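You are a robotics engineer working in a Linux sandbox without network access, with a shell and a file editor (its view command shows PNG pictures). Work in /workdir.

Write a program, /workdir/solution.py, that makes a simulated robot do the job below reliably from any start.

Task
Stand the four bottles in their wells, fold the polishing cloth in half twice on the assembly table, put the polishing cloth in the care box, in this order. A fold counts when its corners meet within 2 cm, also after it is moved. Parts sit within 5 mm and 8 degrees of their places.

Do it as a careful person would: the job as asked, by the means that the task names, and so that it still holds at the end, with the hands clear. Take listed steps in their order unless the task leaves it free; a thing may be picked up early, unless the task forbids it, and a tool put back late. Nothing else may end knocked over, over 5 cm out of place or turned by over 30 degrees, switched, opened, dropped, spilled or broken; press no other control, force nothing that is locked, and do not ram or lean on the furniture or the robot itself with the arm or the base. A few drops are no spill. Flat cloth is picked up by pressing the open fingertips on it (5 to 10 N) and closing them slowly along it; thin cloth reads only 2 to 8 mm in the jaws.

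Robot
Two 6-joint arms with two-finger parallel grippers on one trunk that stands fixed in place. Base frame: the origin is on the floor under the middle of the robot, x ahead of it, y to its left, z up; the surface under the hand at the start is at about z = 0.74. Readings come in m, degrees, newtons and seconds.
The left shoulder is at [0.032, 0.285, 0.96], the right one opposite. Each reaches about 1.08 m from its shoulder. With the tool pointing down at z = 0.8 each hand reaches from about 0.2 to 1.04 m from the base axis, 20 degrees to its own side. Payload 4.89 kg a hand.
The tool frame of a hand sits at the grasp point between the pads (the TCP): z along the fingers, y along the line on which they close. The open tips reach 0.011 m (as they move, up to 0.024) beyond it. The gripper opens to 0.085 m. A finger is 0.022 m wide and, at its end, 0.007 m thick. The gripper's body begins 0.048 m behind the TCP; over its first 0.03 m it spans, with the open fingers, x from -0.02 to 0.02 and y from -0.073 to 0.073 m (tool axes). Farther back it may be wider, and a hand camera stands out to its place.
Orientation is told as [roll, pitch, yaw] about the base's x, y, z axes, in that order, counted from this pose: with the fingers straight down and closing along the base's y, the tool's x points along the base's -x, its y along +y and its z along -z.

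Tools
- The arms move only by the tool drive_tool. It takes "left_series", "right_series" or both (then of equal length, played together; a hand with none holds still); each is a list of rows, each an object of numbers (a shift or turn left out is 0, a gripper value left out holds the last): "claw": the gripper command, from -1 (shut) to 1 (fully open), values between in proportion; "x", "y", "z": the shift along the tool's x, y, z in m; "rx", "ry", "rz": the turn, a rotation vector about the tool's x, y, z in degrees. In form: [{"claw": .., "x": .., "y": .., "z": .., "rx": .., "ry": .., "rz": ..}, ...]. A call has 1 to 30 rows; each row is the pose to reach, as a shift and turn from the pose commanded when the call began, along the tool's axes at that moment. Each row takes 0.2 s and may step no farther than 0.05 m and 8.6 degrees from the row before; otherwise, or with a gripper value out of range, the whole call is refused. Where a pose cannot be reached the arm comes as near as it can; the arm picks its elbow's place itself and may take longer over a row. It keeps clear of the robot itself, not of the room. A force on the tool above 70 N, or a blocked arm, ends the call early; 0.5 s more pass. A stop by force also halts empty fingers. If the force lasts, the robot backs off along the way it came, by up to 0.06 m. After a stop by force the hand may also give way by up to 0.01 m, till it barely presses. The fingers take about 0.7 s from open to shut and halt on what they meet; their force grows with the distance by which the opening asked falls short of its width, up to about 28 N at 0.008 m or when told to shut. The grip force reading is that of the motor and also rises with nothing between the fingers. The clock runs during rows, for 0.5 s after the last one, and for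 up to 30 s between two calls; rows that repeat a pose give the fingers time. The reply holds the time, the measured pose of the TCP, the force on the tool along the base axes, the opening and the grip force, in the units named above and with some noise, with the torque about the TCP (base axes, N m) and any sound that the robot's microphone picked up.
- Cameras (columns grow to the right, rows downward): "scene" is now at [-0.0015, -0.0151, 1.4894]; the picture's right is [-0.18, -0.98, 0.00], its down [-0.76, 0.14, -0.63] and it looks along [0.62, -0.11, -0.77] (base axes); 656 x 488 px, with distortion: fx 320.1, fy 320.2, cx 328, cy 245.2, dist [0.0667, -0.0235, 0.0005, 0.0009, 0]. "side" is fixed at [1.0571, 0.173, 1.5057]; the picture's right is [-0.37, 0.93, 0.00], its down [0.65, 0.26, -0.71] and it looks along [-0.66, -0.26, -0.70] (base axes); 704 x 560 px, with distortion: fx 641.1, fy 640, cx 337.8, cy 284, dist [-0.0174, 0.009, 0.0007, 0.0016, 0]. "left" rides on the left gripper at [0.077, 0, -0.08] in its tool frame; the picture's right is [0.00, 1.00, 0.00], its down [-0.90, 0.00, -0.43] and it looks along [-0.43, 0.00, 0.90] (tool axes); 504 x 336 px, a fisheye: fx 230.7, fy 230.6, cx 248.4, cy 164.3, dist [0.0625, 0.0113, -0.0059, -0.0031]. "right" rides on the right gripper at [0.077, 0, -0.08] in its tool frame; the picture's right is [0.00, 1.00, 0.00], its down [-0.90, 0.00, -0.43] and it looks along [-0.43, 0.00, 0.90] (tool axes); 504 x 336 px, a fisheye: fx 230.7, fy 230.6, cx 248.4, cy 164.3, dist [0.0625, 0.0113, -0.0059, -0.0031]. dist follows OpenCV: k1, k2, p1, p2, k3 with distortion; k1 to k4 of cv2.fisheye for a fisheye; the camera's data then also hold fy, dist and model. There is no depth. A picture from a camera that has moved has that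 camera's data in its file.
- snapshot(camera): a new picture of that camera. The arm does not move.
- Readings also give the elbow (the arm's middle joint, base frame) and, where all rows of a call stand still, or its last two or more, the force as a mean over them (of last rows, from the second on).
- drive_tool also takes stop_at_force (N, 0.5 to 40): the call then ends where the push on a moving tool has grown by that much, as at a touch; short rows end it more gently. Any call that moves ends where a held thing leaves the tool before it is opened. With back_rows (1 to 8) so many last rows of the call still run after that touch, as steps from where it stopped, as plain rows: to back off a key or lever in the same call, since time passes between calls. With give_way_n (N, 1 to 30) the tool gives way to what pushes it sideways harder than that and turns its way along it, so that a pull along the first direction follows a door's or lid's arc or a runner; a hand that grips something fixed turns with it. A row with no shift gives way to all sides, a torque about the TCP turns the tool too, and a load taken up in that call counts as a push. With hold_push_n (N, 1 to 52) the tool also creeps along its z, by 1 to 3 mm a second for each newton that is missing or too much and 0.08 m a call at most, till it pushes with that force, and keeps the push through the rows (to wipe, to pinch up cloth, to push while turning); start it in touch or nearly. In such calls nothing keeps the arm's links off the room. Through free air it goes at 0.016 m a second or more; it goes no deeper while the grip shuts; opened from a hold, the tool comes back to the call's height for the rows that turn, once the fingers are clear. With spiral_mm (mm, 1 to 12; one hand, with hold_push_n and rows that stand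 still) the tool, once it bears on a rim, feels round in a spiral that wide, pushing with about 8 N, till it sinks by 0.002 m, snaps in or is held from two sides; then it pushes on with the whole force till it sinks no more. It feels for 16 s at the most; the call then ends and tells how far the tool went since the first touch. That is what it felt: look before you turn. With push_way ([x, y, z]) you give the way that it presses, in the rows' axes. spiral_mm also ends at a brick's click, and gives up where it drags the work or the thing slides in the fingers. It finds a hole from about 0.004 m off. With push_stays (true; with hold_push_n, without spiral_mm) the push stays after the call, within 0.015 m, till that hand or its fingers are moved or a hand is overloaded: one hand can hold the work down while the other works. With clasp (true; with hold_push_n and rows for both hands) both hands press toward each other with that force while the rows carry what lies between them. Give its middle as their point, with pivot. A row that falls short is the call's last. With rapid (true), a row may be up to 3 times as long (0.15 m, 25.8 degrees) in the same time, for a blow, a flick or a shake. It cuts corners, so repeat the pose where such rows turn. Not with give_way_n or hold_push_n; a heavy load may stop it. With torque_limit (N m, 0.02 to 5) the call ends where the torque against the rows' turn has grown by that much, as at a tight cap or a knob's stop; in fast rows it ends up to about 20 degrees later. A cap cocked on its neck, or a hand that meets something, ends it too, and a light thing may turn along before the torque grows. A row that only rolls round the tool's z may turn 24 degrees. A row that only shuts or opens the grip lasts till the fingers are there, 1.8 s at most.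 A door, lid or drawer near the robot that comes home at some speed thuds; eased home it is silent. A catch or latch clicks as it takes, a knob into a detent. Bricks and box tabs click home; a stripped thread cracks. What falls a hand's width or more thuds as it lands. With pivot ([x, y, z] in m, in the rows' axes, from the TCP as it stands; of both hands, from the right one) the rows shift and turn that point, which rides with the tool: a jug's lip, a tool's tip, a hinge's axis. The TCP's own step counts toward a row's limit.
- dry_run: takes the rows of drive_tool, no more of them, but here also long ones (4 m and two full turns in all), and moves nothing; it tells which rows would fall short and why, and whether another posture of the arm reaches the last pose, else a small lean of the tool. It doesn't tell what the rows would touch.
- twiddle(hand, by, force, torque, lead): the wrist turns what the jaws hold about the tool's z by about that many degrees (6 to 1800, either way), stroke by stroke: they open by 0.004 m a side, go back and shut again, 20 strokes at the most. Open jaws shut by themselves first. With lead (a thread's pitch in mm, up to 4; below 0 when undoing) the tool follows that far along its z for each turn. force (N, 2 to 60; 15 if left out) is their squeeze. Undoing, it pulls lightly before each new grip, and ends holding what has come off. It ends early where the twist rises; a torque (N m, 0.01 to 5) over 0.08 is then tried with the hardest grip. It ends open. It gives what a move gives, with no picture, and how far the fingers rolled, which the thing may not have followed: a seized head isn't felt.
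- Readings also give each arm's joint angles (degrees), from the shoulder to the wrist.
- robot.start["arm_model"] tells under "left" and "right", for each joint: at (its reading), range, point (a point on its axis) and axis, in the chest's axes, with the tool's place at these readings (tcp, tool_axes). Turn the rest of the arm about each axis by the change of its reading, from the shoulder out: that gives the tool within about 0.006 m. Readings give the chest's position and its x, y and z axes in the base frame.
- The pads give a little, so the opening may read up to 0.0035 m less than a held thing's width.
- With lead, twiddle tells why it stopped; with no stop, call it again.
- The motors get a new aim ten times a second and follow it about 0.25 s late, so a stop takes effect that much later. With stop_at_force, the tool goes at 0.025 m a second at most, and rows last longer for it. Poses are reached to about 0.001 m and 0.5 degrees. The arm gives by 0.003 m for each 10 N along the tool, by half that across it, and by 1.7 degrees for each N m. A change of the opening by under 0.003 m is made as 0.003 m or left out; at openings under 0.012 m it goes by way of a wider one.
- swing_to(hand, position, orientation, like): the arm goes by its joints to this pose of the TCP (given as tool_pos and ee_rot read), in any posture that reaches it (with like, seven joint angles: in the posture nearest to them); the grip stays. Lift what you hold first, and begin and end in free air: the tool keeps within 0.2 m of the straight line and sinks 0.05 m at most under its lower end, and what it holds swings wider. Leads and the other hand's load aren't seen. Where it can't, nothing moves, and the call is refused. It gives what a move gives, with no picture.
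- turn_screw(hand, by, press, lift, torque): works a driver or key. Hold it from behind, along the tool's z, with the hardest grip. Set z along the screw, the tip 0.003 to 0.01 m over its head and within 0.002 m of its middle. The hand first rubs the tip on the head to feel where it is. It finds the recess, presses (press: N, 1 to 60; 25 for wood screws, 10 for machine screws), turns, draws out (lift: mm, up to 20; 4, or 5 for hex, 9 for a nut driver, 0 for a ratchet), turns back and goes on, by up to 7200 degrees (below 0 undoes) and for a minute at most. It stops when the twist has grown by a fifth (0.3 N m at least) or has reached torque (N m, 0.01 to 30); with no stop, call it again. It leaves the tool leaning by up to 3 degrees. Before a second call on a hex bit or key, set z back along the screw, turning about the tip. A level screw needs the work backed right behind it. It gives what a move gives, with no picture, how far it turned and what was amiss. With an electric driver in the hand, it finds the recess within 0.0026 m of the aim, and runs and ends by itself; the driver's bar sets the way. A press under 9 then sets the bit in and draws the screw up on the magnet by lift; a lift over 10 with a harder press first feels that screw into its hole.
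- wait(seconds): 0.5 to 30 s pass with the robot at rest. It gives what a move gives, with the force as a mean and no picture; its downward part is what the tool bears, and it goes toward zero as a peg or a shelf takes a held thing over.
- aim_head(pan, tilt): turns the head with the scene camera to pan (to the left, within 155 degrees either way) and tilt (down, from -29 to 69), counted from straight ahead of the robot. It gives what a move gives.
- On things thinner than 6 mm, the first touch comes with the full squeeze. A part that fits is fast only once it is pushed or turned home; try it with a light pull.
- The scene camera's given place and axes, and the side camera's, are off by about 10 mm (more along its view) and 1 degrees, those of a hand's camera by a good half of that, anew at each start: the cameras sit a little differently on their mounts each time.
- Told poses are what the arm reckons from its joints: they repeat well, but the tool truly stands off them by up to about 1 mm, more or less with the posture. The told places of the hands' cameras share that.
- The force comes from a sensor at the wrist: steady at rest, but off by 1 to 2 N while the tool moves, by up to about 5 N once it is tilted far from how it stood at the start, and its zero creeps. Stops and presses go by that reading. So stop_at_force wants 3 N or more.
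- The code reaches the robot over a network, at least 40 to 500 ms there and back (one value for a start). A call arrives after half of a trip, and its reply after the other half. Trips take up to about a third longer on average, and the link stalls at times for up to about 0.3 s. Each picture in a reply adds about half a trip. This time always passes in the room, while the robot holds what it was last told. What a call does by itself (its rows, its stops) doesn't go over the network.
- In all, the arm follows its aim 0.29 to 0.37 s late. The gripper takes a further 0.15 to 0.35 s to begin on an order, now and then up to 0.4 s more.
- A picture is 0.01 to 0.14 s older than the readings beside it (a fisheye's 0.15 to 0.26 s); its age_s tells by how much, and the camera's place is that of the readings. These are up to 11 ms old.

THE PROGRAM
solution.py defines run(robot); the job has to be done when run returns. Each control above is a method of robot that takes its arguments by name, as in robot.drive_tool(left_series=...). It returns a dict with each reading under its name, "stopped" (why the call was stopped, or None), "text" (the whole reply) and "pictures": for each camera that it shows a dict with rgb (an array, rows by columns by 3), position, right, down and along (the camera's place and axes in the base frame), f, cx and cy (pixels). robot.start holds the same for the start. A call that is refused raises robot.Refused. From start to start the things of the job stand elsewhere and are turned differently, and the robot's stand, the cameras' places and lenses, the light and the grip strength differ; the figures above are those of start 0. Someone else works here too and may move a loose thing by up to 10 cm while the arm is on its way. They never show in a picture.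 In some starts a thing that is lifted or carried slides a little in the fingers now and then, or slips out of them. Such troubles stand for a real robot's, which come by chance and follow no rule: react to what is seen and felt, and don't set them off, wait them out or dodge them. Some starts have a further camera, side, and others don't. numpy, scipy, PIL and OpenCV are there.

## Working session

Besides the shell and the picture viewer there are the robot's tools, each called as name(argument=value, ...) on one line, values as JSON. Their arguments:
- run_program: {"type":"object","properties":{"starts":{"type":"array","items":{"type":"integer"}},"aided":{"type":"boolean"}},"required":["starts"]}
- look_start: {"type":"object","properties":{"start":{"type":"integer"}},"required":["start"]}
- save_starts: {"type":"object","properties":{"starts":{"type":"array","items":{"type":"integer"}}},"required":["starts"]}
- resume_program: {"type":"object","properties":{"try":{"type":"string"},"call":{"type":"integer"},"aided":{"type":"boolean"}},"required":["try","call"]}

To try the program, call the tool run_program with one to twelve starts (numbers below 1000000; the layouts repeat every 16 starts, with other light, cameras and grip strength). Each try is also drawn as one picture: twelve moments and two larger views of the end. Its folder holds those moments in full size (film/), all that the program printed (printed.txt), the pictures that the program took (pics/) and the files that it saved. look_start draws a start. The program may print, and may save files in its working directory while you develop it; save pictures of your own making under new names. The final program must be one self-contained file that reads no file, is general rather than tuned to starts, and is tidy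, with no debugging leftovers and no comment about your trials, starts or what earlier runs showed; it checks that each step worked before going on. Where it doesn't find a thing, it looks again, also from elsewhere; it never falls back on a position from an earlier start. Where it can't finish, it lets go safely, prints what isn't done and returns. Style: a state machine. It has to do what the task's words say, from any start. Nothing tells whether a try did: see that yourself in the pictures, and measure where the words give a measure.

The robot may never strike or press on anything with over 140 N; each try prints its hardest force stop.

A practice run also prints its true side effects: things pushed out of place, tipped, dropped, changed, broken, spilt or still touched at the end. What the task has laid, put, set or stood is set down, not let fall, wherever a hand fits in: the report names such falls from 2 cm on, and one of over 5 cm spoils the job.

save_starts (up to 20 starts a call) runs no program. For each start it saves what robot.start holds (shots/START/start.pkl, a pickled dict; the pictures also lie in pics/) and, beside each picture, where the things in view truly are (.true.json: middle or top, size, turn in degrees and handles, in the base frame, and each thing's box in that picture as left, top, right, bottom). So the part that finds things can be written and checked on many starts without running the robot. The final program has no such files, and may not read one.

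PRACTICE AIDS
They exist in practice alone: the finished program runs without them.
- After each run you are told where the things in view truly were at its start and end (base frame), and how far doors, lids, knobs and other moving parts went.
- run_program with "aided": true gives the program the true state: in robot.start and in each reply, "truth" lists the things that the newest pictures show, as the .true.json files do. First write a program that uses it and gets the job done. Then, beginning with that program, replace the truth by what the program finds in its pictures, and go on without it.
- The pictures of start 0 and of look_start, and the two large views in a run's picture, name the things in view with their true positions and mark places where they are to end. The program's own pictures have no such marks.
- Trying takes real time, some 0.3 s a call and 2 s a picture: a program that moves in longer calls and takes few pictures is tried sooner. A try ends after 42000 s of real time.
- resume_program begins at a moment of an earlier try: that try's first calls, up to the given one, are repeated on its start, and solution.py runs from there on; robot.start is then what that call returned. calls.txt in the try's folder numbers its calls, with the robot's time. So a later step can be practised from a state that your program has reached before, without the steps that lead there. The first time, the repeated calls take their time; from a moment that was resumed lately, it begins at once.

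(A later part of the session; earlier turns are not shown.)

```bash
cd /workdir && cat src/60_motion.py src/80_job.py
```

```text
# ---------------------------------------------------------------- the arms

class Arm:
    """The kinematics of one arm; the left one is the mirror image of the right."""

    UPPER, FORE, OFFSET, LINK, HAND = 0.425, 0.392, 0.127, 0.1, 0.242

    def __init__(self, name):
        self.name = name
        self.flip = np.ones(3) if name == "right" else MIRROR
        self.base = np.array([0.06, -0.42, 0.96]) * self.flip

    def _wrist(self, position, z):
        centre = position - self.HAND * z
        out = (centre - self.base) * self.flip
        swing = bearing(out) - math.degrees(math.asin(min(1.0, self.OFFSET / max(np.hypot(*out[:2]), 1e-6))))
        across = heading(swing + 90) * self.flip
        return centre, across, unit(np.cross(z * self.flip, across * self.flip)) * self.flip

    def roll(self, position, frame):
        """The angle of the last joint."""
        link = self._wrist(position, frame[:, 2])[2]
        return math.degrees(math.atan2(np.cross(-link, frame[:, 0]) @ frame[:, 2], -link @ frame[:, 0]))

    def rolled(self, position, z, roll):
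        """The tool frame along z in which the last joint has this angle."""
        x = turn(z, roll) @ -self._wrist(position, z)[2]
        return np.column_stack([x, np.cross(z, x), z])

    def reaches(self, position, frame, spare=0.012):
        centre, across, link = self._wrist(position, frame[:, 2])
        span = np.linalg.norm(centre - self.LINK * link - self.OFFSET * across - self.base)
        return (0.22 < span < self.UPPER + self.FORE - spare and abs(frame[:, 2] @ across) < 0.93
                and abs(self.roll(position, frame)) < 168 and link[2] < 0.9)

    def links(self, position, frame):
        """Points on the wrist and the end of the forearm."""
        centre, across, link = self._wrist(position, frame[:, 2])
        corner = centre - self.LINK * link
        return np.vstack([centre + WRIST_DRUM @ frame_about(link).T, corner + FOREARM_DRUM @ frame_about(across).T])


LEFT, RIGHT = Arm("left"), Arm("right")
WRIST_DRUM, FOREARM_DRUM = drum(0.046, (-0.15, 0.06), 0.03, 10), drum(0.05, (-0.19, 0.0), 0.03, 10)
HAND_BODY = np.vstack(palm_parts(0.012) + [
    drum(0.042, (-0.3, -0.1), 0.025, 12), block((-0.062, -0.04), (-0.02, 0.02), (-0.135, -0.088), 0.012),
    CAMERA_AT + block((-0.02, 0.02), (-0.018, 0.018), (-0.035, 0.004), 0.012) @ CAMERA_AXES.T])


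@functools.lru_cache(maxsize=None)
def finger_points(width):
    return np.vstack(finger_parts(width, 0.011))


def between(arm, start, goal, step, turn_step):
    """Poses from start to goal, in small steps that keep the last joint within its range."""
    (p0, r0), (p1, r1) = start, goal
    spin = Rotation.from_matrix(r0.T @ r1).as_rotvec()
    roll0, roll1 = arm.roll(p0, r0), arm.roll(p1, r1)
    swing = Rotation.from_matrix(turn_onto(r0[:, 2], r1[:, 2])).as_rotvec()

    def direct(s):
        return p0 + s * (p1 - p0), r0 @ Rotation.from_rotvec(s * spin).as_matrix()

    def by_roll(s):
        p = p0 + s * (p1 - p0)
        return p, arm.rolled(p, Rotation.from_rotvec(s * swing).apply(r0[:, 2]), roll0 + s * (roll1 - roll0))

    way = by_roll if math.degrees(np.linalg.norm(spin)) > 35 or abs(roll1 - roll0) > 120 else direct
    probe = [way(s) for s in np.linspace(0, 1, 9)]
    turned = 8 * max(angle_between_frames(a[1], b[1]) for a, b in zip(probe, probe[1:]))
    return way, max(1, math.ceil(np.linalg.norm(p1 - p0) / step), math.ceil(turned / turn_step))


class Trouble(Exception):
    """A step did not go as planned."""


class Rig:
    """Moves the robot, and keeps its last readings and the poses that it was told."""

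    def __init__(self, robot):
        self.robot, self.reply = robot, robot.start
        self.told = {arm: self.pose(arm) for arm in (LEFT, RIGHT)}
        self.fix, self.tint = {}, {}

    def pose(self, arm):
        return np.array(self.reply[arm.name + "_tool_pos"]), rpy(*self.reply[arm.name + "_ee_rot"])

    def force(self, arm):
        return np.array(self.reply[arm.name + "_force"])

    def moment(self, arm):
        return np.array(self.reply[arm.name + "_moment"])

    def width(self, arm):
        return self.reply[arm.name + "_gripper_width"]

    def shifted(self, arm, shift):
        return self.told[arm][0] + shift, self.told[arm][1]

    def rest(self, seconds=0.5):
        self.reply = self.robot.wait(seconds=seconds)

    def play(self, steps, **options):
        """Run, for each arm, a list of (position, frame, opening or None). Gives why it was stopped, or None."""
        for first in range(0, len(next(iter(steps.values()))), 30):
            series = {}
            for arm, poses in steps.items():
                origin, axes = self.told[arm]
                series[arm.name + "_series"] = rows = []
                for position, frame, opening in poses[first:first + 30]:
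                    values = [*(position - origin) @ axes, *Rotation.from_matrix(axes.T @ frame).as_rotvec(degrees=True)]
                    rows.append(dict(zip(("x", "y", "z", "rx", "ry", "rz"), map(float, values))))
                    if opening is not None:
                        rows[-1]["claw"] = float(np.clip(2 * opening / OPEN - 1, -1, 1))
            self.reply = self.robot.drive_tool(**series, **options)
            stopped = self.reply["stopped"]
            for arm, poses in steps.items():
                self.told[arm] = poses[first:first + 30][-1][:2]
                if not stopped and np.linalg.norm(self.pose(arm)[0] - self.told[arm][0]) > 0.012:
                    stopped = f"the {arm.name} hand fell short"
            if stopped:
                self.told.update({arm: self.pose(arm) for arm in steps})
                return stopped
        return None

    def move(self, ways, step=0.045, turn_step=8.0, pause=0, **options):
        """Lead each arm through its waypoints, (position, frame[, opening]), all arms in time with each other."""
        here, steps = {arm: self.told[arm] for arm in ways}, {arm: [] for arm in ways}
        for goals in zip(*ways.values()):
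            legs = [between(arm, here[arm], goal[:2], step, turn_step) for arm, goal in zip(ways, goals)]
            count = max(rows for _, rows in legs)
            if len(goals[0]) < 3 or goals[0][2] is None:
                count *= any(not np.allclose(a, b) for arm, goal in zip(ways, goals) for a, b in zip(here[arm], goal))
            for arm, goal, (way, _) in zip(ways, goals, legs):
                steps[arm] += [(*way((i + 1) / count), goal[2] if len(goal) > 2 else None) for i in range(count)]
                here[arm] = goal[:2]
        return self.play({arm: poses + poses[-1:] * pause for arm, poses in steps.items()}, **options)

    def go(self, ways, **options):
        """A move through free air, which nothing should stop."""
        stopped = self.move(ways, **options)
        if stopped:
            raise Trouble(stopped)

    def trim(self, arm):
        """Take out what is left between the told and the measured pose of a hand at rest in free air."""
        goal, self.told[arm] = self.told[arm], self.pose(arm)
        self.go({arm: [goal]}, pause=1)

    def grip(self, openings, lift=0.0):
        """Set these arms' openings, even if something comes loose on the way."""
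        goals = {arm: (*self.shifted(arm, lift * UP), opening) for arm, opening in openings.items()}
        for _ in range(3):
            if not self.play({arm: [goal] for arm, goal in goals.items()}):
                return
            goals = {arm: (*self.told[arm], opening) for arm, opening in openings.items()}

    def picture(self, arm):
        return self.robot.snapshot(camera=arm.name)["pictures"][arm.name]

    def shot(self, arm, picture=None):
        return Shot(picture or self.picture(arm), self.fix[arm], self.tint[arm], self.width(arm))
# ---------------------------------------------------------------- the job

CRUISE = 0.94
PARK = {LEFT: (np.array([0.42, 0.5, 1.05]), rpy()), RIGHT: (np.array([0.45, -0.4, 1.05]), rpy())}
FIRST_LOOKS = [{LEFT: (np.array([x, 0.2, 1.08]), rpy(0, pitch, 0)), RIGHT: (np.array([x, -0.25, 1.08]), rpy(0, pitch, 0))}
               for x, pitch in ((0.6, 20), (0.5, 10), (0.68, 30))]


class Handling:
    """What the states share: the robot, what is known of the room, and ways to look and to get about."""

    def __init__(self, robot):
        self.rig, self.room = Rig(robot), Room()
        self.kind = self.grasp = self.held = None
        self.cloth_at = self.outline = self.corners = None
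        self.folds, self.lower, self.pinching, self.stowed = 0, [], [], False

    def travel(self, arm, goal, opening=None, pause=0):
        """Take the hand, and a bottle that it holds, over what is in the way to the goal."""
        rig = self.rig
        load = self.held if arm is RIGHT else None
        width = max(rig.width(arm), opening or 0.0)
        way = route(self.room, arm, rig.told[arm], goal, width, load)
        if way is None:
            middle = at(arm.base + 0.62 * unit((goal[0] - arm.base) * [1, 1, 0]), 1.02)
            middle = middle, arm.rolled(middle, -UP, arm.roll(*goal))
            first = route(self.room, arm, rig.told[arm], middle, width, load, gap=0.004)
            second = route(self.room, arm, middle, goal, width, load, gap=0.004)
            if first is None or second is None:
                raise Trouble(f"no free way for the {arm.name} hand")
            way = first + second
        rig.go({arm: [(*pose, None) for pose in way[:-1]] + [(*goal, opening)]}, pause=pause)

    def glide(self, goals, opening=None):
        """Take empty hands high over the table to their goals, and let them come to rest."""
        rig = self.rig
        rig.go({arm: [(at(position, max(position[2], CRUISE)), frame, width)
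                      for (position, frame), width in ((rig.told[arm], None), (goal, opening))] + [goal]
                for arm, goal in goals.items()}, pause=1)

    def look(self, arm, spot, height, pitch=22.0):
        """A shot from about this height over the spot, or from as near to there as the arm reaches."""
        frame = rpy(0, pitch, 0)
        self.glide({arm: within_reach(arm, at(spot, height) - frame @ CAMERA_AT, frame)}, OPEN)
        return self.rig.shot(arm)

    def find_bottles(self, shots, kinds):
        """Update these bottles from the shots; one that isn't seen is forgotten."""
        room = self.room
        for kind in kinds:
            room.bottles.pop(kind.name, None)
        for kind in kinds:
            bottle = find_bottle(shots, kind, room)
            if bottle is not None:
                room.bottles[kind.name] = bottle

    def placed(self, kind):
        return kind.name in self.room.bottles and self.room.box.holds(self.room.bottles[kind.name])

    def bottles_stand(self, shot):
        """Whether the shot shows each bottle in its well."""
        room = self.room
        return all(self.placed(kind) and rate_bottle([Evidence(shot, kind, room.others(kind))],
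                                                     Bottle(kind, room.box.well(kind), UP)).match > 0.3 for kind in KINDS)

    def check_hold(self):
        """See that the bottle is in the fingers and, if it has slid there, how it now sits."""
        rig, held = self.rig, self.held
        if abs(rig.width(RIGHT) - 2 * held.kind.radius + 0.001) > 0.0045:
            raise Trouble(f"the {held.kind.name} bottle is not held by its body")
        found = self.found = find_held(rig.shot(RIGHT, in_tool_frame(rig.picture(RIGHT))), held)
        if found.match > 0.6 and (np.linalg.norm(found.foot - held.foot) > 0.005 or angle(found.axis, held.axis) > 3):
            self.held = found

    def let_go(self, opening, retreat):
        """Open the right hand, and leave the bottle where it now is."""
        rig = self.rig
        self.room.bottles[self.kind.name] = from_tool(self.held, rig.pose(RIGHT))
        rig.grip({RIGHT: opening})
        self.held = None
        rig.go({RIGHT: [rig.shifted(RIGHT, shift) for shift in retreat]}, pause=1)


class BottleStates(Handling):

    def calibrate(self):
        """Learn each hand camera's mount error and colour cast, and find the care box."""
        rig, room = self.rig, self.room
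        for looks in FIRST_LOOKS:
            rig.go({arm: [(at(rig.told[arm][0], max(1.05, rig.told[arm][0][2])), rig.told[arm][1], OPEN), (*pose, OPEN)]
                    for arm, pose in looks.items()}, pause=2)
            pictures = {arm: rig.picture(arm) for arm in looks}
            for arm, picture in pictures.items():
                if rig.fix.get(arm) is None:
                    rig.fix[arm], rig.tint[arm] = calibrate_mount(picture), wood_tint(picture)
            if all(fix is not None for fix in rig.fix.values()):
                self.overview = [rig.shot(arm, pictures[arm]) for arm in (RIGHT, LEFT)]
                room.box = room.board = find_box(self.overview)
                if room.box is not None:
                    room.map_table(self.overview)
                    rig.go({LEFT: [PARK[LEFT]]})
                    return self.survey
        raise Trouble("the care box or the robot's own fingers are not seen")

    def survey(self):
        """Look over the table from several places and find the box, the bottles and the cloth."""
        room = self.room
        side = room.box.point(-0.116, 0.22, 0.0)
        shots = [self.look(RIGHT, side + shift, 1.1) for shift in ([-0.06, 0.04, 0], [0.2, 0.02, 0], [0.1, -0.17, 0])]
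        self.locate_box(shots)
        room.map_cloth(shots)
        self.find_bottles(shots, KINDS)
        for shift in ([0.0, 0.3, 0], [0.3, 0.15, 0], [0.0, -0.35, 0], [-0.15, 0.0, 0]):
            missing = [kind for kind in KINDS if kind.name not in room.bottles]
            if missing:
                shots += [self.look(RIGHT, side + shift + offset, 1.08) for offset in ([0, 0, 0], [0.08, -0.08, 0])]
                self.find_bottles(shots[-3:], missing)
        room.map_table(shots + self.overview[1:])
        room.map_cloth(shots)
        return self.choose_bottle

    def locate_box(self, shots):
        room = self.room
        empty = [kind for kind in KINDS if not self.placed(kind)]
        bottles = [room.bottles[kind.name] for kind in KINDS if kind not in empty]
        box, share = refine_box(shots, room.box, empty, bottles) if empty else (room.box, 0.0)
        if share < 0.6:
            box = find_box(shots, bottles)
            if box is None:
                raise Trouble("the care box is not seen")
            if empty:
                box = refine_box(shots, box, empty, bottles)[0]
            elif np.linalg.norm(box.origin - room.box.origin) < 0.012:
                box = room.box
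        if not any(room.bottles):
            room.board = box
        room.box = box

    def choose_bottle(self):
        """Pick the bottle that is easiest to take next, standing ones first."""
        room = self.room
        left = [kind for kind in KINDS if not self.placed(kind)]
        if not left:
            return self.find_cloth
        choices = []
        for kind in left:
            if kind.name in room.bottles:
                bottle = room.bottles[kind.name]
                for grasp in grasps(room, bottle)[:6]:
                    direct = grasp.slant == 0 or grasp.slant < 90 and upright_place(room, grasp.held, grasp.pose)
                    choices.append((grasp.merit + 0.02 * (grasp.slant == 0) + 0.03 * bool(direct) + 0.05 * kind.height,
                                    kind, grasp))
                    if direct:
                        break
        if not choices:
            raise Trouble("no bottle that is left is seen within reach")
        _, self.kind, self.grasp = max(choices, key=lambda choice: choice[0])
        return self.take_bottle

    def take_bottle(self):
        """Look at the bottle from right over it, then grip and lift it."""
        rig, room, kind, grasp = self.rig, self.room, self.kind, self.grasp
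        bottle = room.bottles[kind.name]
        top = bottle.place(np.vstack([kind.body, kind.cap]))[:, 2].max()
        hover = at(grasp.pose[0], top + 0.05), grasp.pose[1]
        self.travel(RIGHT, hover, grasp.width, pause=3)
        shot = rig.shot(RIGHT)
        seen = settle_bottle([Evidence(shot, kind, room.others(kind))], bottle) if not 8 < bottle.tilt < 82 \
            else rate_bottle([Evidence(shot, kind, room.others(kind))], bottle)
        if seen.match < 0.5 or np.linalg.norm(seen.middle - bottle.middle) > 0.012 or self.others_moved(shot):
            return self.survey
        room.bottles[kind.name] = seen
        frame = turn_onto(bottle.axis, seen.axis) @ grasp.pose[1]
        position = pose_for(grasp.held, frame, seen.foot)[0]
        rig.go({RIGHT: [(at(position, top + 0.035), frame)]})
        if rig.move({RIGHT: [(position, frame)]}, step=0.02, stop_at_force=5):
            raise Trouble(f"the hand met something at the {kind.name} bottle")
        rig.grip({RIGHT: 0.0})
        self.held = grasp.held
        rig.go({RIGHT: [rig.shifted(RIGHT, 0.035 * UP)]}, step=0.02, pause=1)
        self.check_hold()
        return self.insert_bottle if grasp.slant == 0 else self.set_bottle_down

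    def others_moved(self, shot):
        """Whether a loose bottle that should show clearly in the shot is no longer there."""
        for other in self.room.others(self.kind):
            if not self.placed(other.kind) and np.linalg.norm(other.middle - shot.lens.place) < 0.3:
                evidence = Evidence(shot, other.kind, self.room.others(other.kind))
                shows = sample(evidence.known, shot.lens.project(other.place(other.kind.body))).mean()
                if shows > 0.8 and fit_bottle([evidence], other, np.eye(3)[:2], []).match < 0.2:
                    return True
        return False

    def set_bottle_down(self):
        """Stand the held bottle on a free spot or, failing that, lay it where it can be taken better."""
        rig, room = self.rig, self.room
        goal = upright_place(room, self.held, rig.told[RIGHT]) if self.grasp.slant < 90 else None
        upright = goal is not None
        goal = goal or lying_place(room, self.held, rig.told[RIGHT])
        if goal is None:
            raise Trouble(f"no free place for the {self.kind.name} bottle")
        aim = from_tool(self.held, goal)
        self.travel(RIGHT, (goal[0] + 0.025 * UP, goal[1]), pause=1)
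        self.check_hold()
        frame = turn_onto(goal[1] @ self.held.axis, aim.axis) @ goal[1]
        position = pose_for(self.held, frame, aim.foot)[0]
        rig.go({RIGHT: [(position + 0.012 * UP, frame)]}, step=0.02)
        rig.move({RIGHT: [(position - 0.006 * UP, frame)]}, step=0.004, stop_at_force=3)
        back = -0.05 * frame[:, 2]
        self.let_go(OPEN if upright else self.grasp.width, [back, back + 0.05 * UP])
        self.room.bottles[self.kind.name] = aim
        return self.choose_bottle

    def insert_bottle(self):
        """Carry the held bottle over its well, look at both, and lower it in."""
        rig, room, kind = self.rig, self.room, self.kind
        frame = well_frame(room, self.held, rig.told[RIGHT])
        if frame is None:
            raise Trouble(f"no room for the hand at the {kind.name} well")
        peek = room.box.well(kind, BLOCK_TOP + 0.075) - 0.03 * frame[:, 0]
        while clearance(room, RIGHT, pose_for(self.held, frame, peek), rig.width(RIGHT), kind, self.held) < 0.012:
            peek = peek + 0.01 * UP
        self.travel(RIGHT, pose_for(self.held, frame, peek), pause=2)
        self.check_hold()
        shot = rig.shot(RIGHT)
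        in_view = room.others(kind) + [from_tool(self.held, rig.pose(RIGHT))]
        empty = [k for k in KINDS if not self.placed(k)]
        box, share = refine_box([shot], room.box, empty, in_view)
        if share < 0.55:
            box = find_box([shot], in_view)
            if box is not None:
                box, share = refine_box([shot], box, empty, in_view)
            if share < 0.55:
                raise Trouble(f"the {kind.name} well is not seen")
        shift = box.well(kind) - room.box.well(kind)
        for other in room.others(kind):
            if self.placed(other.kind):
                room.bottles[other.kind.name] = Bottle(other.kind, box.well(other.kind), UP)
        room.box = box
        if np.linalg.norm(shift) > 0.008:
            return self.insert_bottle
        well = refine_box([shot], box, [kind], in_view, spans=(1.5,))[0].well(kind)
        frame = turn_onto(frame @ self.held.axis, UP) @ frame
        rig.go({RIGHT: [pose_for(self.held, frame, at(well, z)) for z in (peek[2], BLOCK_TOP + 0.009)]}, pause=2)
        rig.trim(RIGHT)
        self.lower_into_well()
        top = BOX_FLOOR + kind.height
        self.let_go(2 * kind.radius + 0.009, [(max(top, BOX_FLOOR + 0.124) + 0.045 - rig.told[RIGHT][0][2]) * UP])
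        return self.check_well

    def lower_into_well(self):
        """Go down till the bottle stands on the box's floor; where it meets the rim, feel on which side."""
        rig = self.rig
        idle = rig.force(RIGHT), rig.moment(RIGHT)
        for attempt in range(6):
            foot = from_tool(self.held, rig.pose(RIGHT)).foot
            rig.move({RIGHT: [rig.shifted(RIGHT, (BOX_FLOOR - 0.006 - foot[2]) * UP)]}, step=0.005, stop_at_force=5)
            foot = from_tool(self.held, rig.pose(RIGHT)).foot
            if foot[2] < BOX_FLOOR + 0.005:
                return
            rig.move({RIGHT: [rig.shifted(RIGHT, -0.0025 * UP)]}, pause=2)
            force, moment = rig.force(RIGHT) - idle[0], rig.moment(RIGHT) - idle[1]
            lever = foot - rig.pose(RIGHT)[0]
            self.felt = force, moment - np.cross(lever, force)
            if force[2] > 2 and foot[2] < BLOCK_TOP - 0.012 and np.hypot(*force[:2]) < 0.3 * force[2]:
                return
            if foot[2] > BLOCK_TOP - 0.012 and force[2] > 2:
                away = unit(np.cross(moment - np.cross(lever, force), UP))
                rig.go({RIGHT: [rig.shifted(RIGHT, 0.006 * UP), rig.shifted(RIGHT, 0.006 * UP + 0.002 * away)]})
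            else:
                rig.move({RIGHT: [rig.shifted(RIGHT, np.clip(force * [1, 1, 0] * 0.0002, -0.0015, 0.0015))]})
        raise Trouble(f"the {self.kind.name} bottle does not go into its well")

    def check_well(self):
        """See from above that the bottle stands in its well."""
        room, kind = self.room, self.kind
        evidence = [Evidence(self.rig.shot(RIGHT), kind, room.others(kind))]
        room.bottles[kind.name] = rate_bottle(evidence, Bottle(kind, room.box.well(kind), UP))
        return self.choose_bottle if room.bottles[kind.name].match > 0.35 else self.survey
```

```bash
cd /workdir && cat src/10_geometry.py src/55_cloth.py src/70_plan.py src/30_shot.py
```

```text
import functools
import math

import cv2
import numpy as np
from scipy import ndimage
from scipy.optimize import least_squares
from scipy.spatial.transform import Rotation

TABLE = 0.74
UP = np.array([0.0, 0.0, 1.0])
TOOL_DOWN = np.diag([-1.0, 1.0, -1.0])
OPEN = 0.085


# ---------------------------------------------------------------- geometry

def unit(v):
    v = np.asarray(v, float)
    return v / max(np.linalg.norm(v), 1e-12)


def at(xy, z):
    return np.array([xy[0], xy[1], z], float)


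def heading(degrees):
    return np.array([math.cos(math.radians(degrees)), math.sin(math.radians(degrees)), 0.0])


def bearing(v):
    return math.degrees(math.atan2(v[1], v[0]))


def wrap(degrees):
    return (degrees + 180.0) % 360.0 - 180.0


def turn(axis, degrees):
    return Rotation.from_rotvec(unit(axis) * math.radians(degrees)).as_matrix()


def turn_onto(a, b):
    """The least turn that takes the direction a to the direction b."""
    return turn(np.cross(a, b) + 1e-12, angle(a, b))


def angle(a, b):
    return math.degrees(math.acos(np.clip(unit(a) @ unit(b), -1.0, 1.0)))


def angle_between_frames(a, b):
    return math.degrees(Rotation.from_matrix(a.T @ b).magnitude())


def rpy(roll=0.0, pitch=0.0, yaw=0.0):
    return Rotation.from_euler("xyz", [roll, pitch, yaw], degrees=True).as_matrix() @ TOOL_DOWN


def to_rpy(frame):
    return Rotation.from_matrix(frame @ TOOL_DOWN).as_euler("xyz", degrees=True)


def frame_about(z):
    """Right-handed axes, as columns, whose third one is z."""
    z = unit(z)
    x = unit(np.cross([0.0, 1.0, 0.0] if abs(z[1]) < 0.8 else [1.0, 0.0, 0.0], z))
    return np.column_stack([x, np.cross(z, x), z])


def tip_reach(width):
    """How far the fingertips reach beyond the TCP at this opening."""
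    return math.sqrt(0.057 ** 2 - (width / 2 - 0.006) ** 2) - 0.033


def sample(image, uv, outside=0.0):
    uv = np.asarray(uv, np.float32)
    flat = uv.reshape(-1, 2)
    rows = -(-len(flat) // 1024)
    grid = np.zeros((rows * 1024, 2), np.float32)
    grid[:len(flat)] = flat
    out = cv2.remap(image, grid.reshape(rows, 1024, 2), None, cv2.INTER_LINEAR,
                    borderValue=(outside,) * 4)
    return out.reshape((rows * 1024,) + image.shape[2:])[:len(flat)].reshape(uv.shape[:-1] + image.shape[2:])


class Lens:
    """A placed camera: where points fall in its picture, and the rays of its pixels."""

    def __init__(self, picture, fix=None):
        u, _, vt = np.linalg.svd(np.column_stack([picture["right"], picture["down"], picture["along"]]))
        self.told_axes, self.told_place = u @ vt, np.array(picture["position"], float)
        self.focal = np.array([picture["f"], picture.get("fy", picture["f"])])
        self.centre = np.array([picture["cx"], picture["cy"]])
        self.dist = np.array(picture.get("dist", np.zeros(5)), float)
        self.fisheye = picture.get("model") == "fisheye"
        self.size = picture["rgb"].shape[1::-1]
        self.correct(np.zeros(6) if fix is None else fix)

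    def correct(self, fix):
        """Apply a mount error: a shift (m) and a turn (rad) in the camera's own axes."""
        self.place = self.told_place + self.told_axes @ fix[:3]
        self.axes = self.told_axes @ Rotation.from_rotvec(fix[3:]).as_matrix()

    def _bend(self, theta):
        k, t2 = self.dist, theta * theta
        return theta * (1 + t2 * (k[0] + t2 * (k[1] + t2 * (k[2] + t2 * k[3]))))

    def project(self, points):
        c = (np.asarray(points, float) - self.place) @ self.axes
        off = np.maximum(np.hypot(c[..., 0], c[..., 1]), 1e-9)
        theta = np.arctan2(off, c[..., 2])
        limit = 1.35 if self.fisheye else 1.05
        if self.fisheye:
            radius = self._bend(np.minimum(theta, limit))
        else:
            r, k = np.tan(np.minimum(theta, limit)), self.dist
            radius = r * (1 + r * r * (k[0] + r * r * (k[1] + r * r * k[4])))
        radius = np.where(theta > limit, radius + 10 * (theta - limit) + 1, radius)
        return c[..., :2] * (radius / off)[..., None] * self.focal + self.centre

    def rays(self, uv):
        xy = (np.asarray(uv, float) - self.centre) / self.focal
        radius = np.maximum(np.hypot(xy[..., 0], xy[..., 1]), 1e-9)
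        grid = np.linspace(0, 1.35 if self.fisheye else 1.05, 400)
        if self.fisheye:
            table = self._bend(grid)
        else:
            r, k = np.tan(grid), self.dist
            table = np.maximum.accumulate(r * (1 + r * r * (k[0] + r * r * (k[1] + r * r * k[4]))))
        theta = np.interp(radius, table, grid)
        c = np.concatenate([xy * (np.sin(theta) / radius)[..., None], np.cos(theta)[..., None]], -1)
        return c @ self.axes.T

    def on_level(self, uv, z):
        d = self.rays(uv)
        return self.place + d * ((z - self.place[2]) / np.minimum(d[..., 2], -0.02))[..., None]


class Grid:
    """A level map: rows run along the base's x, columns along its y."""

    def __init__(self, centre, half, cell):
        half = np.broadcast_to(half, 2)
        self.origin, self.cell = np.asarray(centre[:2], float) - half, cell
        self.shape = tuple(int(round(2 * h / cell)) + 1 for h in half)

    def points(self, z):
        i, j = np.indices(self.shape)
        return np.stack([self.origin[0] + i * self.cell, self.origin[1] + j * self.cell, np.full(self.shape, z)], -1)

    def xy(self, uv):
        return self.origin + np.asarray(uv, float)[..., ::-1] * self.cell

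    def uv(self, xy):
        return ((np.asarray(xy, float)[..., :2] - self.origin) / self.cell)[..., ::-1]
# ---------------------------------------------------------------- seeing the cloth

CLOTH = 0.32


class Tip:
    """A pointed place of the cloth's outline, the way it points, and how much it looks like a corner."""

    def __init__(self, point, out, sharpness):
        self.point, self.out, self.sharpness = point, out, sharpness


class Outline:
    """The cloth's outline on a level plane: a ring of points, anticlockwise, one for each millimetre."""

    def __init__(self, shots, z, centre, half, bottles=()):
        grid = Grid(centre, half, 0.001 if half < 0.2 else 0.0015)
        points = grid.points(z)
        green = np.full(grid.shape, np.inf, np.float32)
        for shot in shots:
            known = shot.known * ~silhouette_mask(shot.lens, bottles)
            layers = sample(np.dstack([shot.colour("green"), known]), shot.lens.project(points))
            green = np.where(layers[..., 1] > 0.9, np.minimum(green, layers[..., 0]), green)
        seen = np.isfinite(green)
        mask = cv2.morphologyEx((seen & (green > 0.5)).astype(np.uint8), cv2.MORPH_OPEN, np.ones((2, 2), np.uint8))
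        mask = ndimage.binary_fill_holes(largest_part(mask > 0))
        self.area = mask.sum() * grid.cell ** 2
        if self.area < 0.002:
            raise Trouble("the cloth is not seen")
        ring = grid.xy(max(cv2.findContours(mask.astype(np.uint8), cv2.RETR_EXTERNAL, cv2.CHAIN_APPROX_NONE)[0],
                           key=len)[:, 0])
        ring = ndimage.gaussian_filter1d(ring, 1.0, axis=0, mode="wrap")
        ring = ring if cv2.contourArea(ring.astype(np.float32), oriented=True) > 0 else ring[::-1]
        ring = np.vstack([ring, ring[:1]])
        run = np.r_[0, np.cumsum(np.linalg.norm(np.diff(ring, axis=0), axis=1))]
        marks = np.arange(0, run[-1], 0.001)
        self.ring = np.column_stack([np.interp(marks, run, ring[:, 0]), np.interp(marks, run, ring[:, 1]), 0 * marks])
        clear = ndimage.binary_erosion(seen, iterations=3).astype(np.float32)
        self.seen = sample(clear, grid.uv(self.ring)) > 0.9
        self.middle = at(grid.xy(np.argwhere(mask).mean(0)[::-1]), 0.0)

    def _stretch(self, index, first, last):
        return np.arange(index + first, index + last + 1) % len(self.ring)

    def tips(self):
        """The pointed places, the most corner-like first."""
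        ring, sharpness, out = self.ring, 0.0, 0.0
        for reach in (10, 30):
            a, b = ring - np.roll(ring, reach, 0), np.roll(ring, -reach, 0) - ring
            bend = np.degrees(np.arctan2(np.cross(a, b)[:, 2], (a * b).sum(1)))
            sharpness, out = sharpness + np.minimum(bend, 100 + 0.1 * bend) / 180, a - b
        seen = ndimage.minimum_filter1d(self.seen, 25, mode="wrap")
        peaks = np.flatnonzero((sharpness == ndimage.maximum_filter1d(sharpness, 41, mode="wrap")) & seen)
        return [Tip(ring[i], unit(out[i]), sharpness[i]) for i in peaks[np.argsort(-sharpness[peaks])]
                if sharpness[i] > 0.5]

    def corner(self, near, out, reach):
        """The corner that points this way near a place, and by how much it is blunt; None if it isn't seen."""
        close = np.flatnonzero(np.linalg.norm(self.ring - near, axis=1) < reach + 0.01)
        if not len(close):
            return None, np.inf
        index = close[np.argmax(self.ring[close] @ out)]
        tip = self.ring[index]
        if np.linalg.norm(tip - near) > reach or not self.seen[self._stretch(index, -15, 15)].all():
            return None, np.inf
        lines = []
        for side in (self._stretch(index, -45, -8), self._stretch(index, 8, 45)):
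            points = self.ring[side[self.seen[side]], :2]
            normal = np.linalg.svd(points - points.mean(0))[2][1]
            lines.append([*normal, normal @ points.mean(0)])
        lines = np.array(lines)
        if abs(np.linalg.det(lines[:, :2])) < 0.85:
            return tip, 0.02
        meet = at(np.linalg.solve(lines[:, :2], lines[:, 2]), 0.0)
        return meet, np.linalg.norm(meet - tip)

    def edge(self, near, out):
        """Where the edge that faces this way passes by a place; None if it isn't seen there."""
        offset = self.ring - near
        close = (np.abs(offset @ np.cross(UP, out)) < 0.011) & (np.abs(offset @ out) < 0.025) & self.seen
        return near + out * np.percentile(offset[close] @ out, 70) if close.sum() > 8 else None

    def oblong(self, ahead):
        """The corners (near right, far right, far left, near left) if the outline is an oblong; else None."""
        rect = cv2.boxPoints(cv2.minAreaRect(self.ring[:, :2].astype(np.float32)))
        sides = [unit(at(side, 0.0)) for side in rect - np.roll(rect, 1, 0)]
        ahead = max(sides, key=lambda side: side @ ahead)
        left, corners = np.cross(UP, ahead), []
        for out in (-ahead - left, ahead - left, ahead + left, left - ahead):
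            corner, blunt = self.corner(at(rect[np.argmax(rect @ out[:2])], 0.0), unit(out), 0.04)
            if blunt > 0.009:
                return None
            corners.append(corner)
        corners = np.array(corners)
        filled = self.area / cv2.contourArea(corners[:, :2].astype(np.float32))
        return corners if abs(filled - 1) < 0.08 else None


def sides_of(corners):
    """The lengths of the right, far, left and near side."""
    return np.linalg.norm(np.roll(corners, -1, 0) - corners, axis=1)
# ---------------------------------------------------------------- planning around things

def to_tool(bottle, pose):
    return bottle.moved(pose[1].T, -pose[1].T @ pose[0])


def from_tool(held, pose):
    return held.moved(pose[1], pose[0])


def pose_for(held, frame, foot):
    """The tool pose, in this frame, that puts a held bottle's foot at that place."""
    return foot - frame @ held.foot, frame


def within_reach(arm, position, frame):
    """This pose or, if the arm doesn't reach it, the nearest one at its height that it does."""
    out = (position - arm.base) * [1, 1, 0]
    for _ in range(30):
        if arm.reaches(position, frame, spare=0.02):
            break
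        position = position + 0.02 * unit(out) * (1 if np.linalg.norm(out) < 0.4 else -1)
    return position, frame


def clearance(room, arm, pose, width, skip=None, load=None, cloth=True):
    """The least room that the hand, the wrist and a held bottle have in this pose."""
    position, frame = pose
    fingers = position + finger_points(round(width, 3)) @ frame.T
    body = np.vstack([position + HAND_BODY @ frame.T, arm.links(position, frame)])
    gaps = [room.distance(fingers, skip).min(), room.distance(body, skip).min() - 0.002,
            fingers[:, 2].min() - TABLE + 0.006, body[:, 2].min() - TABLE - 0.004]
    if cloth:
        gaps += [room.over(room.cloth, fingers).min(), room.over(room.cloth, body).min() + 0.012]
    if load is not None:
        points = from_tool(load, pose).place(np.vstack([load.kind.body[::3], load.kind.cap[::3]]))
        gaps += [room.distance(points, skip).min(), room.over(room.cloth, points).min(), points[:, 2].min() - TABLE]
    return min(gaps)


def route(room, arm, start, goal, width, load=None, gap=0.018):
    """The lowest waypoints (up, across, down) that keep clear of things; None if there are none."""
    skip = None if load is None else load.kind
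    low = min(start[0][2], goal[0][2])
    for height in np.arange(low, max(1.1, low + 0.01), 0.02):
        a, b = [(at(p, max(p[2], height)), frame) for p, frame in (start, goal)]
        way, rows = between(arm, a, b, 0.025, 12.0)
        poses = [way(s) for s in np.linspace(0, 1, rows + 1)]
        if all(arm.reaches(*pose, spare=0.003) for pose in poses[1:]) and \
                all(clearance(room, arm, pose, width, skip, load) > gap for pose in poses[::-1]):
            return [pose for pose, end in ((a, start), (b, goal)) if pose[0][2] > end[0][2] + 1e-6] + [goal]
    return None


class Grasp:
    """A way to take a bottle; slant is the angle between the fingers' direction and the bottle's axis."""

    def __init__(self, bottle, pose, width, slant, merit):
        self.pose, self.width, self.slant, self.merit = pose, width, slant, merit
        self.held = to_tool(bottle, pose)
        self.rise = bottle.kind.height - bottle.kind.radius if bottle.tilt > 45 else 0.0


def grasp_pose(room, bottle, frame, height):
    """The tool pose in this frame whose fingers cross the axis at that height, tips clear of what is under them."""
    position = bottle.along(height)
    tips = finger_points(round(2 * bottle.kind.radius, 3)) @ frame.T
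    floor = bottle.place(bottle.kind.body)[:, 2].min()
    floor = max(TABLE, floor - 0.012) if floor < TABLE + 0.007 else floor
    short = max(0.0, floor + 0.0035 - (position[2] + tips[:, 2].min()))
    return position - frame[:, 2] * short / max(-frame[2, 2], 0.3), frame


def grasps(room, bottle):
    """The ways to take this bottle that are in reach and clear of things, the best first."""
    kind, found = bottle.kind, []
    top_hold = max(kind.height - 0.038, 0.058)
    if bottle.tilt < 45:
        sides = [unit(np.cross(bottle.axis, heading(a))) for a in range(0, 360, 15)]
        options = [(0, top_hold, 0.03), (25, top_hold, 0.0), (40, top_hold - 0.005, -0.01)]
    else:
        sides = [sign * unit(np.cross(bottle.axis, UP)) for sign in (1, -1)]
        options = [(slant, share * kind.height, worth - 0.01 * abs(share - 0.5))
                   for slant, worth in ((50, 0.03), (45, 0.029), (57, 0.028), (65, 0.024), (90, 0.0), (110, -0.01),
                                        (130, -0.02))
                   for share in (0.3, 0.4, 0.5, 0.6, 0.69, 0.77)
                   if (slant >= 90 or share > 0.35) and share * kind.height < kind.height - 0.024]
    for slant, height, worth in options:
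        if bottle.tilt < 45 and slant and any(g.merit > 0.033 for g in found):
            break
        for side in sides:
            toward = np.cross(side, bottle.axis)
            toward *= -1 if bottle.tilt >= 45 and toward[2] > 0 else 1
            z = toward * math.sin(math.radians(slant)) - bottle.axis * math.cos(math.radians(slant))
            pose = grasp_pose(room, bottle, np.column_stack([np.cross(side, z), side, z]), height)
            if not (RIGHT.reaches(*pose) and RIGHT.reaches(pose[0] + 0.07 * UP, pose[1], spare=0.004)):
                continue
            body = pose[0] + HAND_BODY @ pose[1].T
            if bottle.distance(body).min() < 0.004:
                continue
            for gap in (0.011, 0.006):
                width = min(OPEN, 2 * kind.radius + 2 * gap)
                room_left = min(clearance(room, RIGHT, (pose[0] + lift * UP, pose[1]), width, kind) for lift in (0, 0.03))
                if room_left > 0.002:
                    merit = worth + min(room_left, gap) - 2e-5 * abs(abs(RIGHT.roll(*pose)) - 60)
                    found.append(Grasp(bottle, pose, width, slant, merit))
    return sorted(found, key=lambda g: -g.merit)


def frames_for(held, frame, axis, step):
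    """Tool frames that lay the held bottle along the axis, turned about the upright in steps."""
    swung = turn_onto(frame @ held.axis, axis) @ frame
    return [turn(UP, a) @ swung for a in np.arange(0, 360, step)]


def free_spots(room, kind, near, reach):
    """Places on the table or the board with this much room around them, the nearest first."""
    points = room.grid.points(TABLE)[::5, ::5]
    inland = ndimage.distance_transform_edt(room.table & (room.cloth == 0) & (room.clutter == 0))[::5, ::5]
    board = room.board.off_board(points)
    points[..., 2] = np.where(board < 0, BOARD_TOP, TABLE)
    good = (inland * room.grid.cell > reach + 0.02) & (room.box.outside(points) > reach + 0.025)
    good &= (board > reach + 0.008) | (board < -reach - 0.008)
    span = np.linalg.norm((points - RIGHT.base)[..., :2], axis=-1)
    good &= (span > 0.4) & (span < 0.83)
    for other in room.others(kind):
        good &= other.distance(points + 0.015 * UP) > reach + 0.035
    spots = points[good]
    return spots[np.argsort(np.linalg.norm(spots - at(near, TABLE), axis=1))]


def upright_place(room, held, pose):
    """A tool pose that stands the held bottle on a free spot; None if there is none."""
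    kind, best = held.kind, (-np.inf, None)
    frames = frames_for(held, pose[1], UP, 20)
    for count, spot in enumerate(free_spots(room, kind, pose[0], kind.radius)[:150]):
        if best[1] is not None and count >= 20:
            break
        for frame in frames:
            goal = pose_for(held, frame, spot)
            cost = 0.04 * np.linalg.norm(goal[0] - pose[0]) + 1e-4 * abs(RIGHT.roll(*goal) - RIGHT.roll(*pose))
            if 0.025 - cost > best[0] and RIGHT.reaches(*goal, spare=0.03) and \
                    RIGHT.reaches(goal[0] + 0.1 * UP - 0.05 * frame[:, 2], frame):
                room_left = clearance(room, RIGHT, goal, OPEN, kind)
                if room_left > 0.008 and min(room_left, 0.025) - cost > best[0]:
                    best = min(room_left, 0.025) - cost, goal
    return best[1]


def lying_place(room, held, pose):
    """A tool pose that lays the held bottle down where it can be taken at a slant and stood up."""
    kind = held.kind
    frames = frames_for(held, pose[1], unit(pose[1] @ held.axis * [1, 1, 0]), 30)
    frames.sort(key=lambda frame: angle_between_frames(frame, pose[1]))
    for spot in free_spots(room, kind, pose[0], kind.height / 2)[:60:2]:
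        for frame in frames:
            axis = frame @ held.axis
            laid = Bottle(kind, spot + kind.radius * UP - axis * kind.height / 2, axis)
            goal = pose_for(held, frame, laid.foot)
            if RIGHT.reaches(*goal, spare=0.03) and clearance(room, RIGHT, goal, 2 * kind.radius + 0.02, kind) > 0.004:
                again = next(iter(grasps(room, laid)), None)
                if again and again.slant < 60 and again.merit > 0.033 and upright_place(room, again.held, again.pose):
                    return goal
    return None


def well_frame(room, held, pose):
    """The tool frame in which the held bottle goes into its well with the most room for the hand."""
    best, width = (0.001, None), 2 * held.kind.radius + 0.01
    for frame in frames_for(held, pose[1], UP, 10):
        goal = pose_for(held, frame, room.box.well(held.kind))
        if RIGHT.reaches(*goal) and RIGHT.reaches(goal[0] + 0.14 * UP, frame):
            merit = min(clearance(room, RIGHT, goal, width, held.kind), 0.012)
            merit += 0.002 * abs(frame[:, 1] @ room.box.axes[:, 0]) - 5e-6 * abs(RIGHT.roll(*goal) - RIGHT.roll(*pose))
            if merit > best[0]:
                best = merit, frame
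    return best[1]
# ---------------------------------------------------------------- pictures and colours

def ramp(value, low, high):
    return np.clip((value - low) / (high - low), 0.0, 1.0)


def chroma(rgb):
    """Red and blue against green, as logarithms, and the brightness."""
    soft = cv2.GaussianBlur(rgb.astype(np.float32), (0, 0), 0.7) + 4
    return np.log(soft[..., 0] / soft[..., 1]), np.log(soft[..., 2] / soft[..., 1]), soft[..., 1]


def wood_tint(picture):
    """The commonest colour of the bright middle of a picture that looks down on the table."""
    red, blue, light = chroma(picture["rgb"])
    rows, cols = light.shape
    middle = (slice(rows // 5, rows), slice(cols // 8, -cols // 8))
    bright = light[middle] > np.percentile(light[middle], 55)
    values = np.stack([red[middle][bright], blue[middle][bright]], -1)
    tint = np.median(values, 0)
    for _ in range(5):
        tint = values[np.linalg.norm(values - tint, axis=1) < 0.06].mean(0)
    return tint


class Shot:
    """A hand camera's picture, sorted by colour; colours count from that of the table's wood."""

    def __init__(self, picture, fix, tint, width):
        self.lens = Lens(picture, fix)
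        self.rgb = picture["rgb"].astype(np.float32)
        red, blue, light = chroma(picture["rgb"])
        self.red, self.blue = red - np.float32(tint[0]), blue - np.float32(tint[1])
        rows, cols = np.indices(light.shape)
        off_axis = np.hypot(cols - self.lens.centre[0], rows - self.lens.centre[1]) / self.lens.focal[0]
        self.known = (~gripper_mask(picture, fix, width) & (off_axis < 1.12)).astype(np.float32)
        woody = (np.hypot(self.red - 0.03, self.blue + 0.02) < 0.1) & (self.known > 0)
        self.light = light / np.float32(np.percentile(light[woody], 88) if woody.sum() > 2000 else 160.0)
        self._maps = {}

    def colour(self, name):
        """How much each pixel looks like the named material, from 0 to 1."""
        if name not in self._maps:
            r, b, light = self.red, self.blue, self.light
            neutral = ramp(b, 0.07, 0.19) * ramp(r, -0.5, -0.36) * ramp(r + b, 0.3, 0.2)
            self._maps[name] = {
                "white": lambda: neutral * ramp(light, 0.38, 0.56),
                "grey": lambda: neutral * ramp(light, 0.28, 0.44) * ramp(light, 1.45, 1.25),
                "black": lambda: ramp(b, 0.04, 0.16) * ramp(r, -0.5, -0.36) * ramp(r + b, 0.42, 0.28)
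                * ramp(light, 0.62, 0.42),
                "teal": lambda: ramp(r, -0.26, -0.46) * ramp(b, 0.04, 0.16),
                "orange": lambda: ramp(r - b, 0.25, 0.45) * ramp(r, 0.04, 0.12),
                "green": lambda: ramp(r, -0.14, -0.38) * ramp(b, 0.12, 0.02),
                "slate": lambda: ramp(b, 0.12, 0.26) * ramp(r, -0.46, -0.34) * ramp(r, 0.0, -0.08)
                * ramp(light, 0.8, 0.6),
                "card": lambda: ramp(r - b, 0.06, 0.13) * ramp(r - b, 0.42, 0.3),
                "brown": lambda: ramp(np.abs(r - b - 0.06), 0.26, 0.2) * ramp(np.abs(r + b - 0.03), 0.17, 0.12),
                "wood": lambda: ramp(np.abs(r - b), 0.16, 0.11) * ramp(b, 0.12, 0.07)
                * ramp(np.abs(cv2.GaussianBlur(r + b, (0, 0), 2) + 0.02), 0.085, 0.055),
            }[name]().astype(np.float32)
        return self._maps[name]


def level_map(shots, name, grid, z, bottles=()):
    """The named colour on a level plane, averaged over the shots, and where any of them sees that plane."""
    points, value, seen = grid.points(z), 0.0, 0.0
    for shot in shots:
        known = shot.known * ~silhouette_mask(shot.lens, bottles)
        layers = sample(np.dstack([shot.colour(name) * known, known]), shot.lens.project(points))
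        value, seen = value + layers[..., 0], seen + layers[..., 1]
    return (value / np.maximum(seen, 1e-3)).astype(np.float32), seen > 0.5
```

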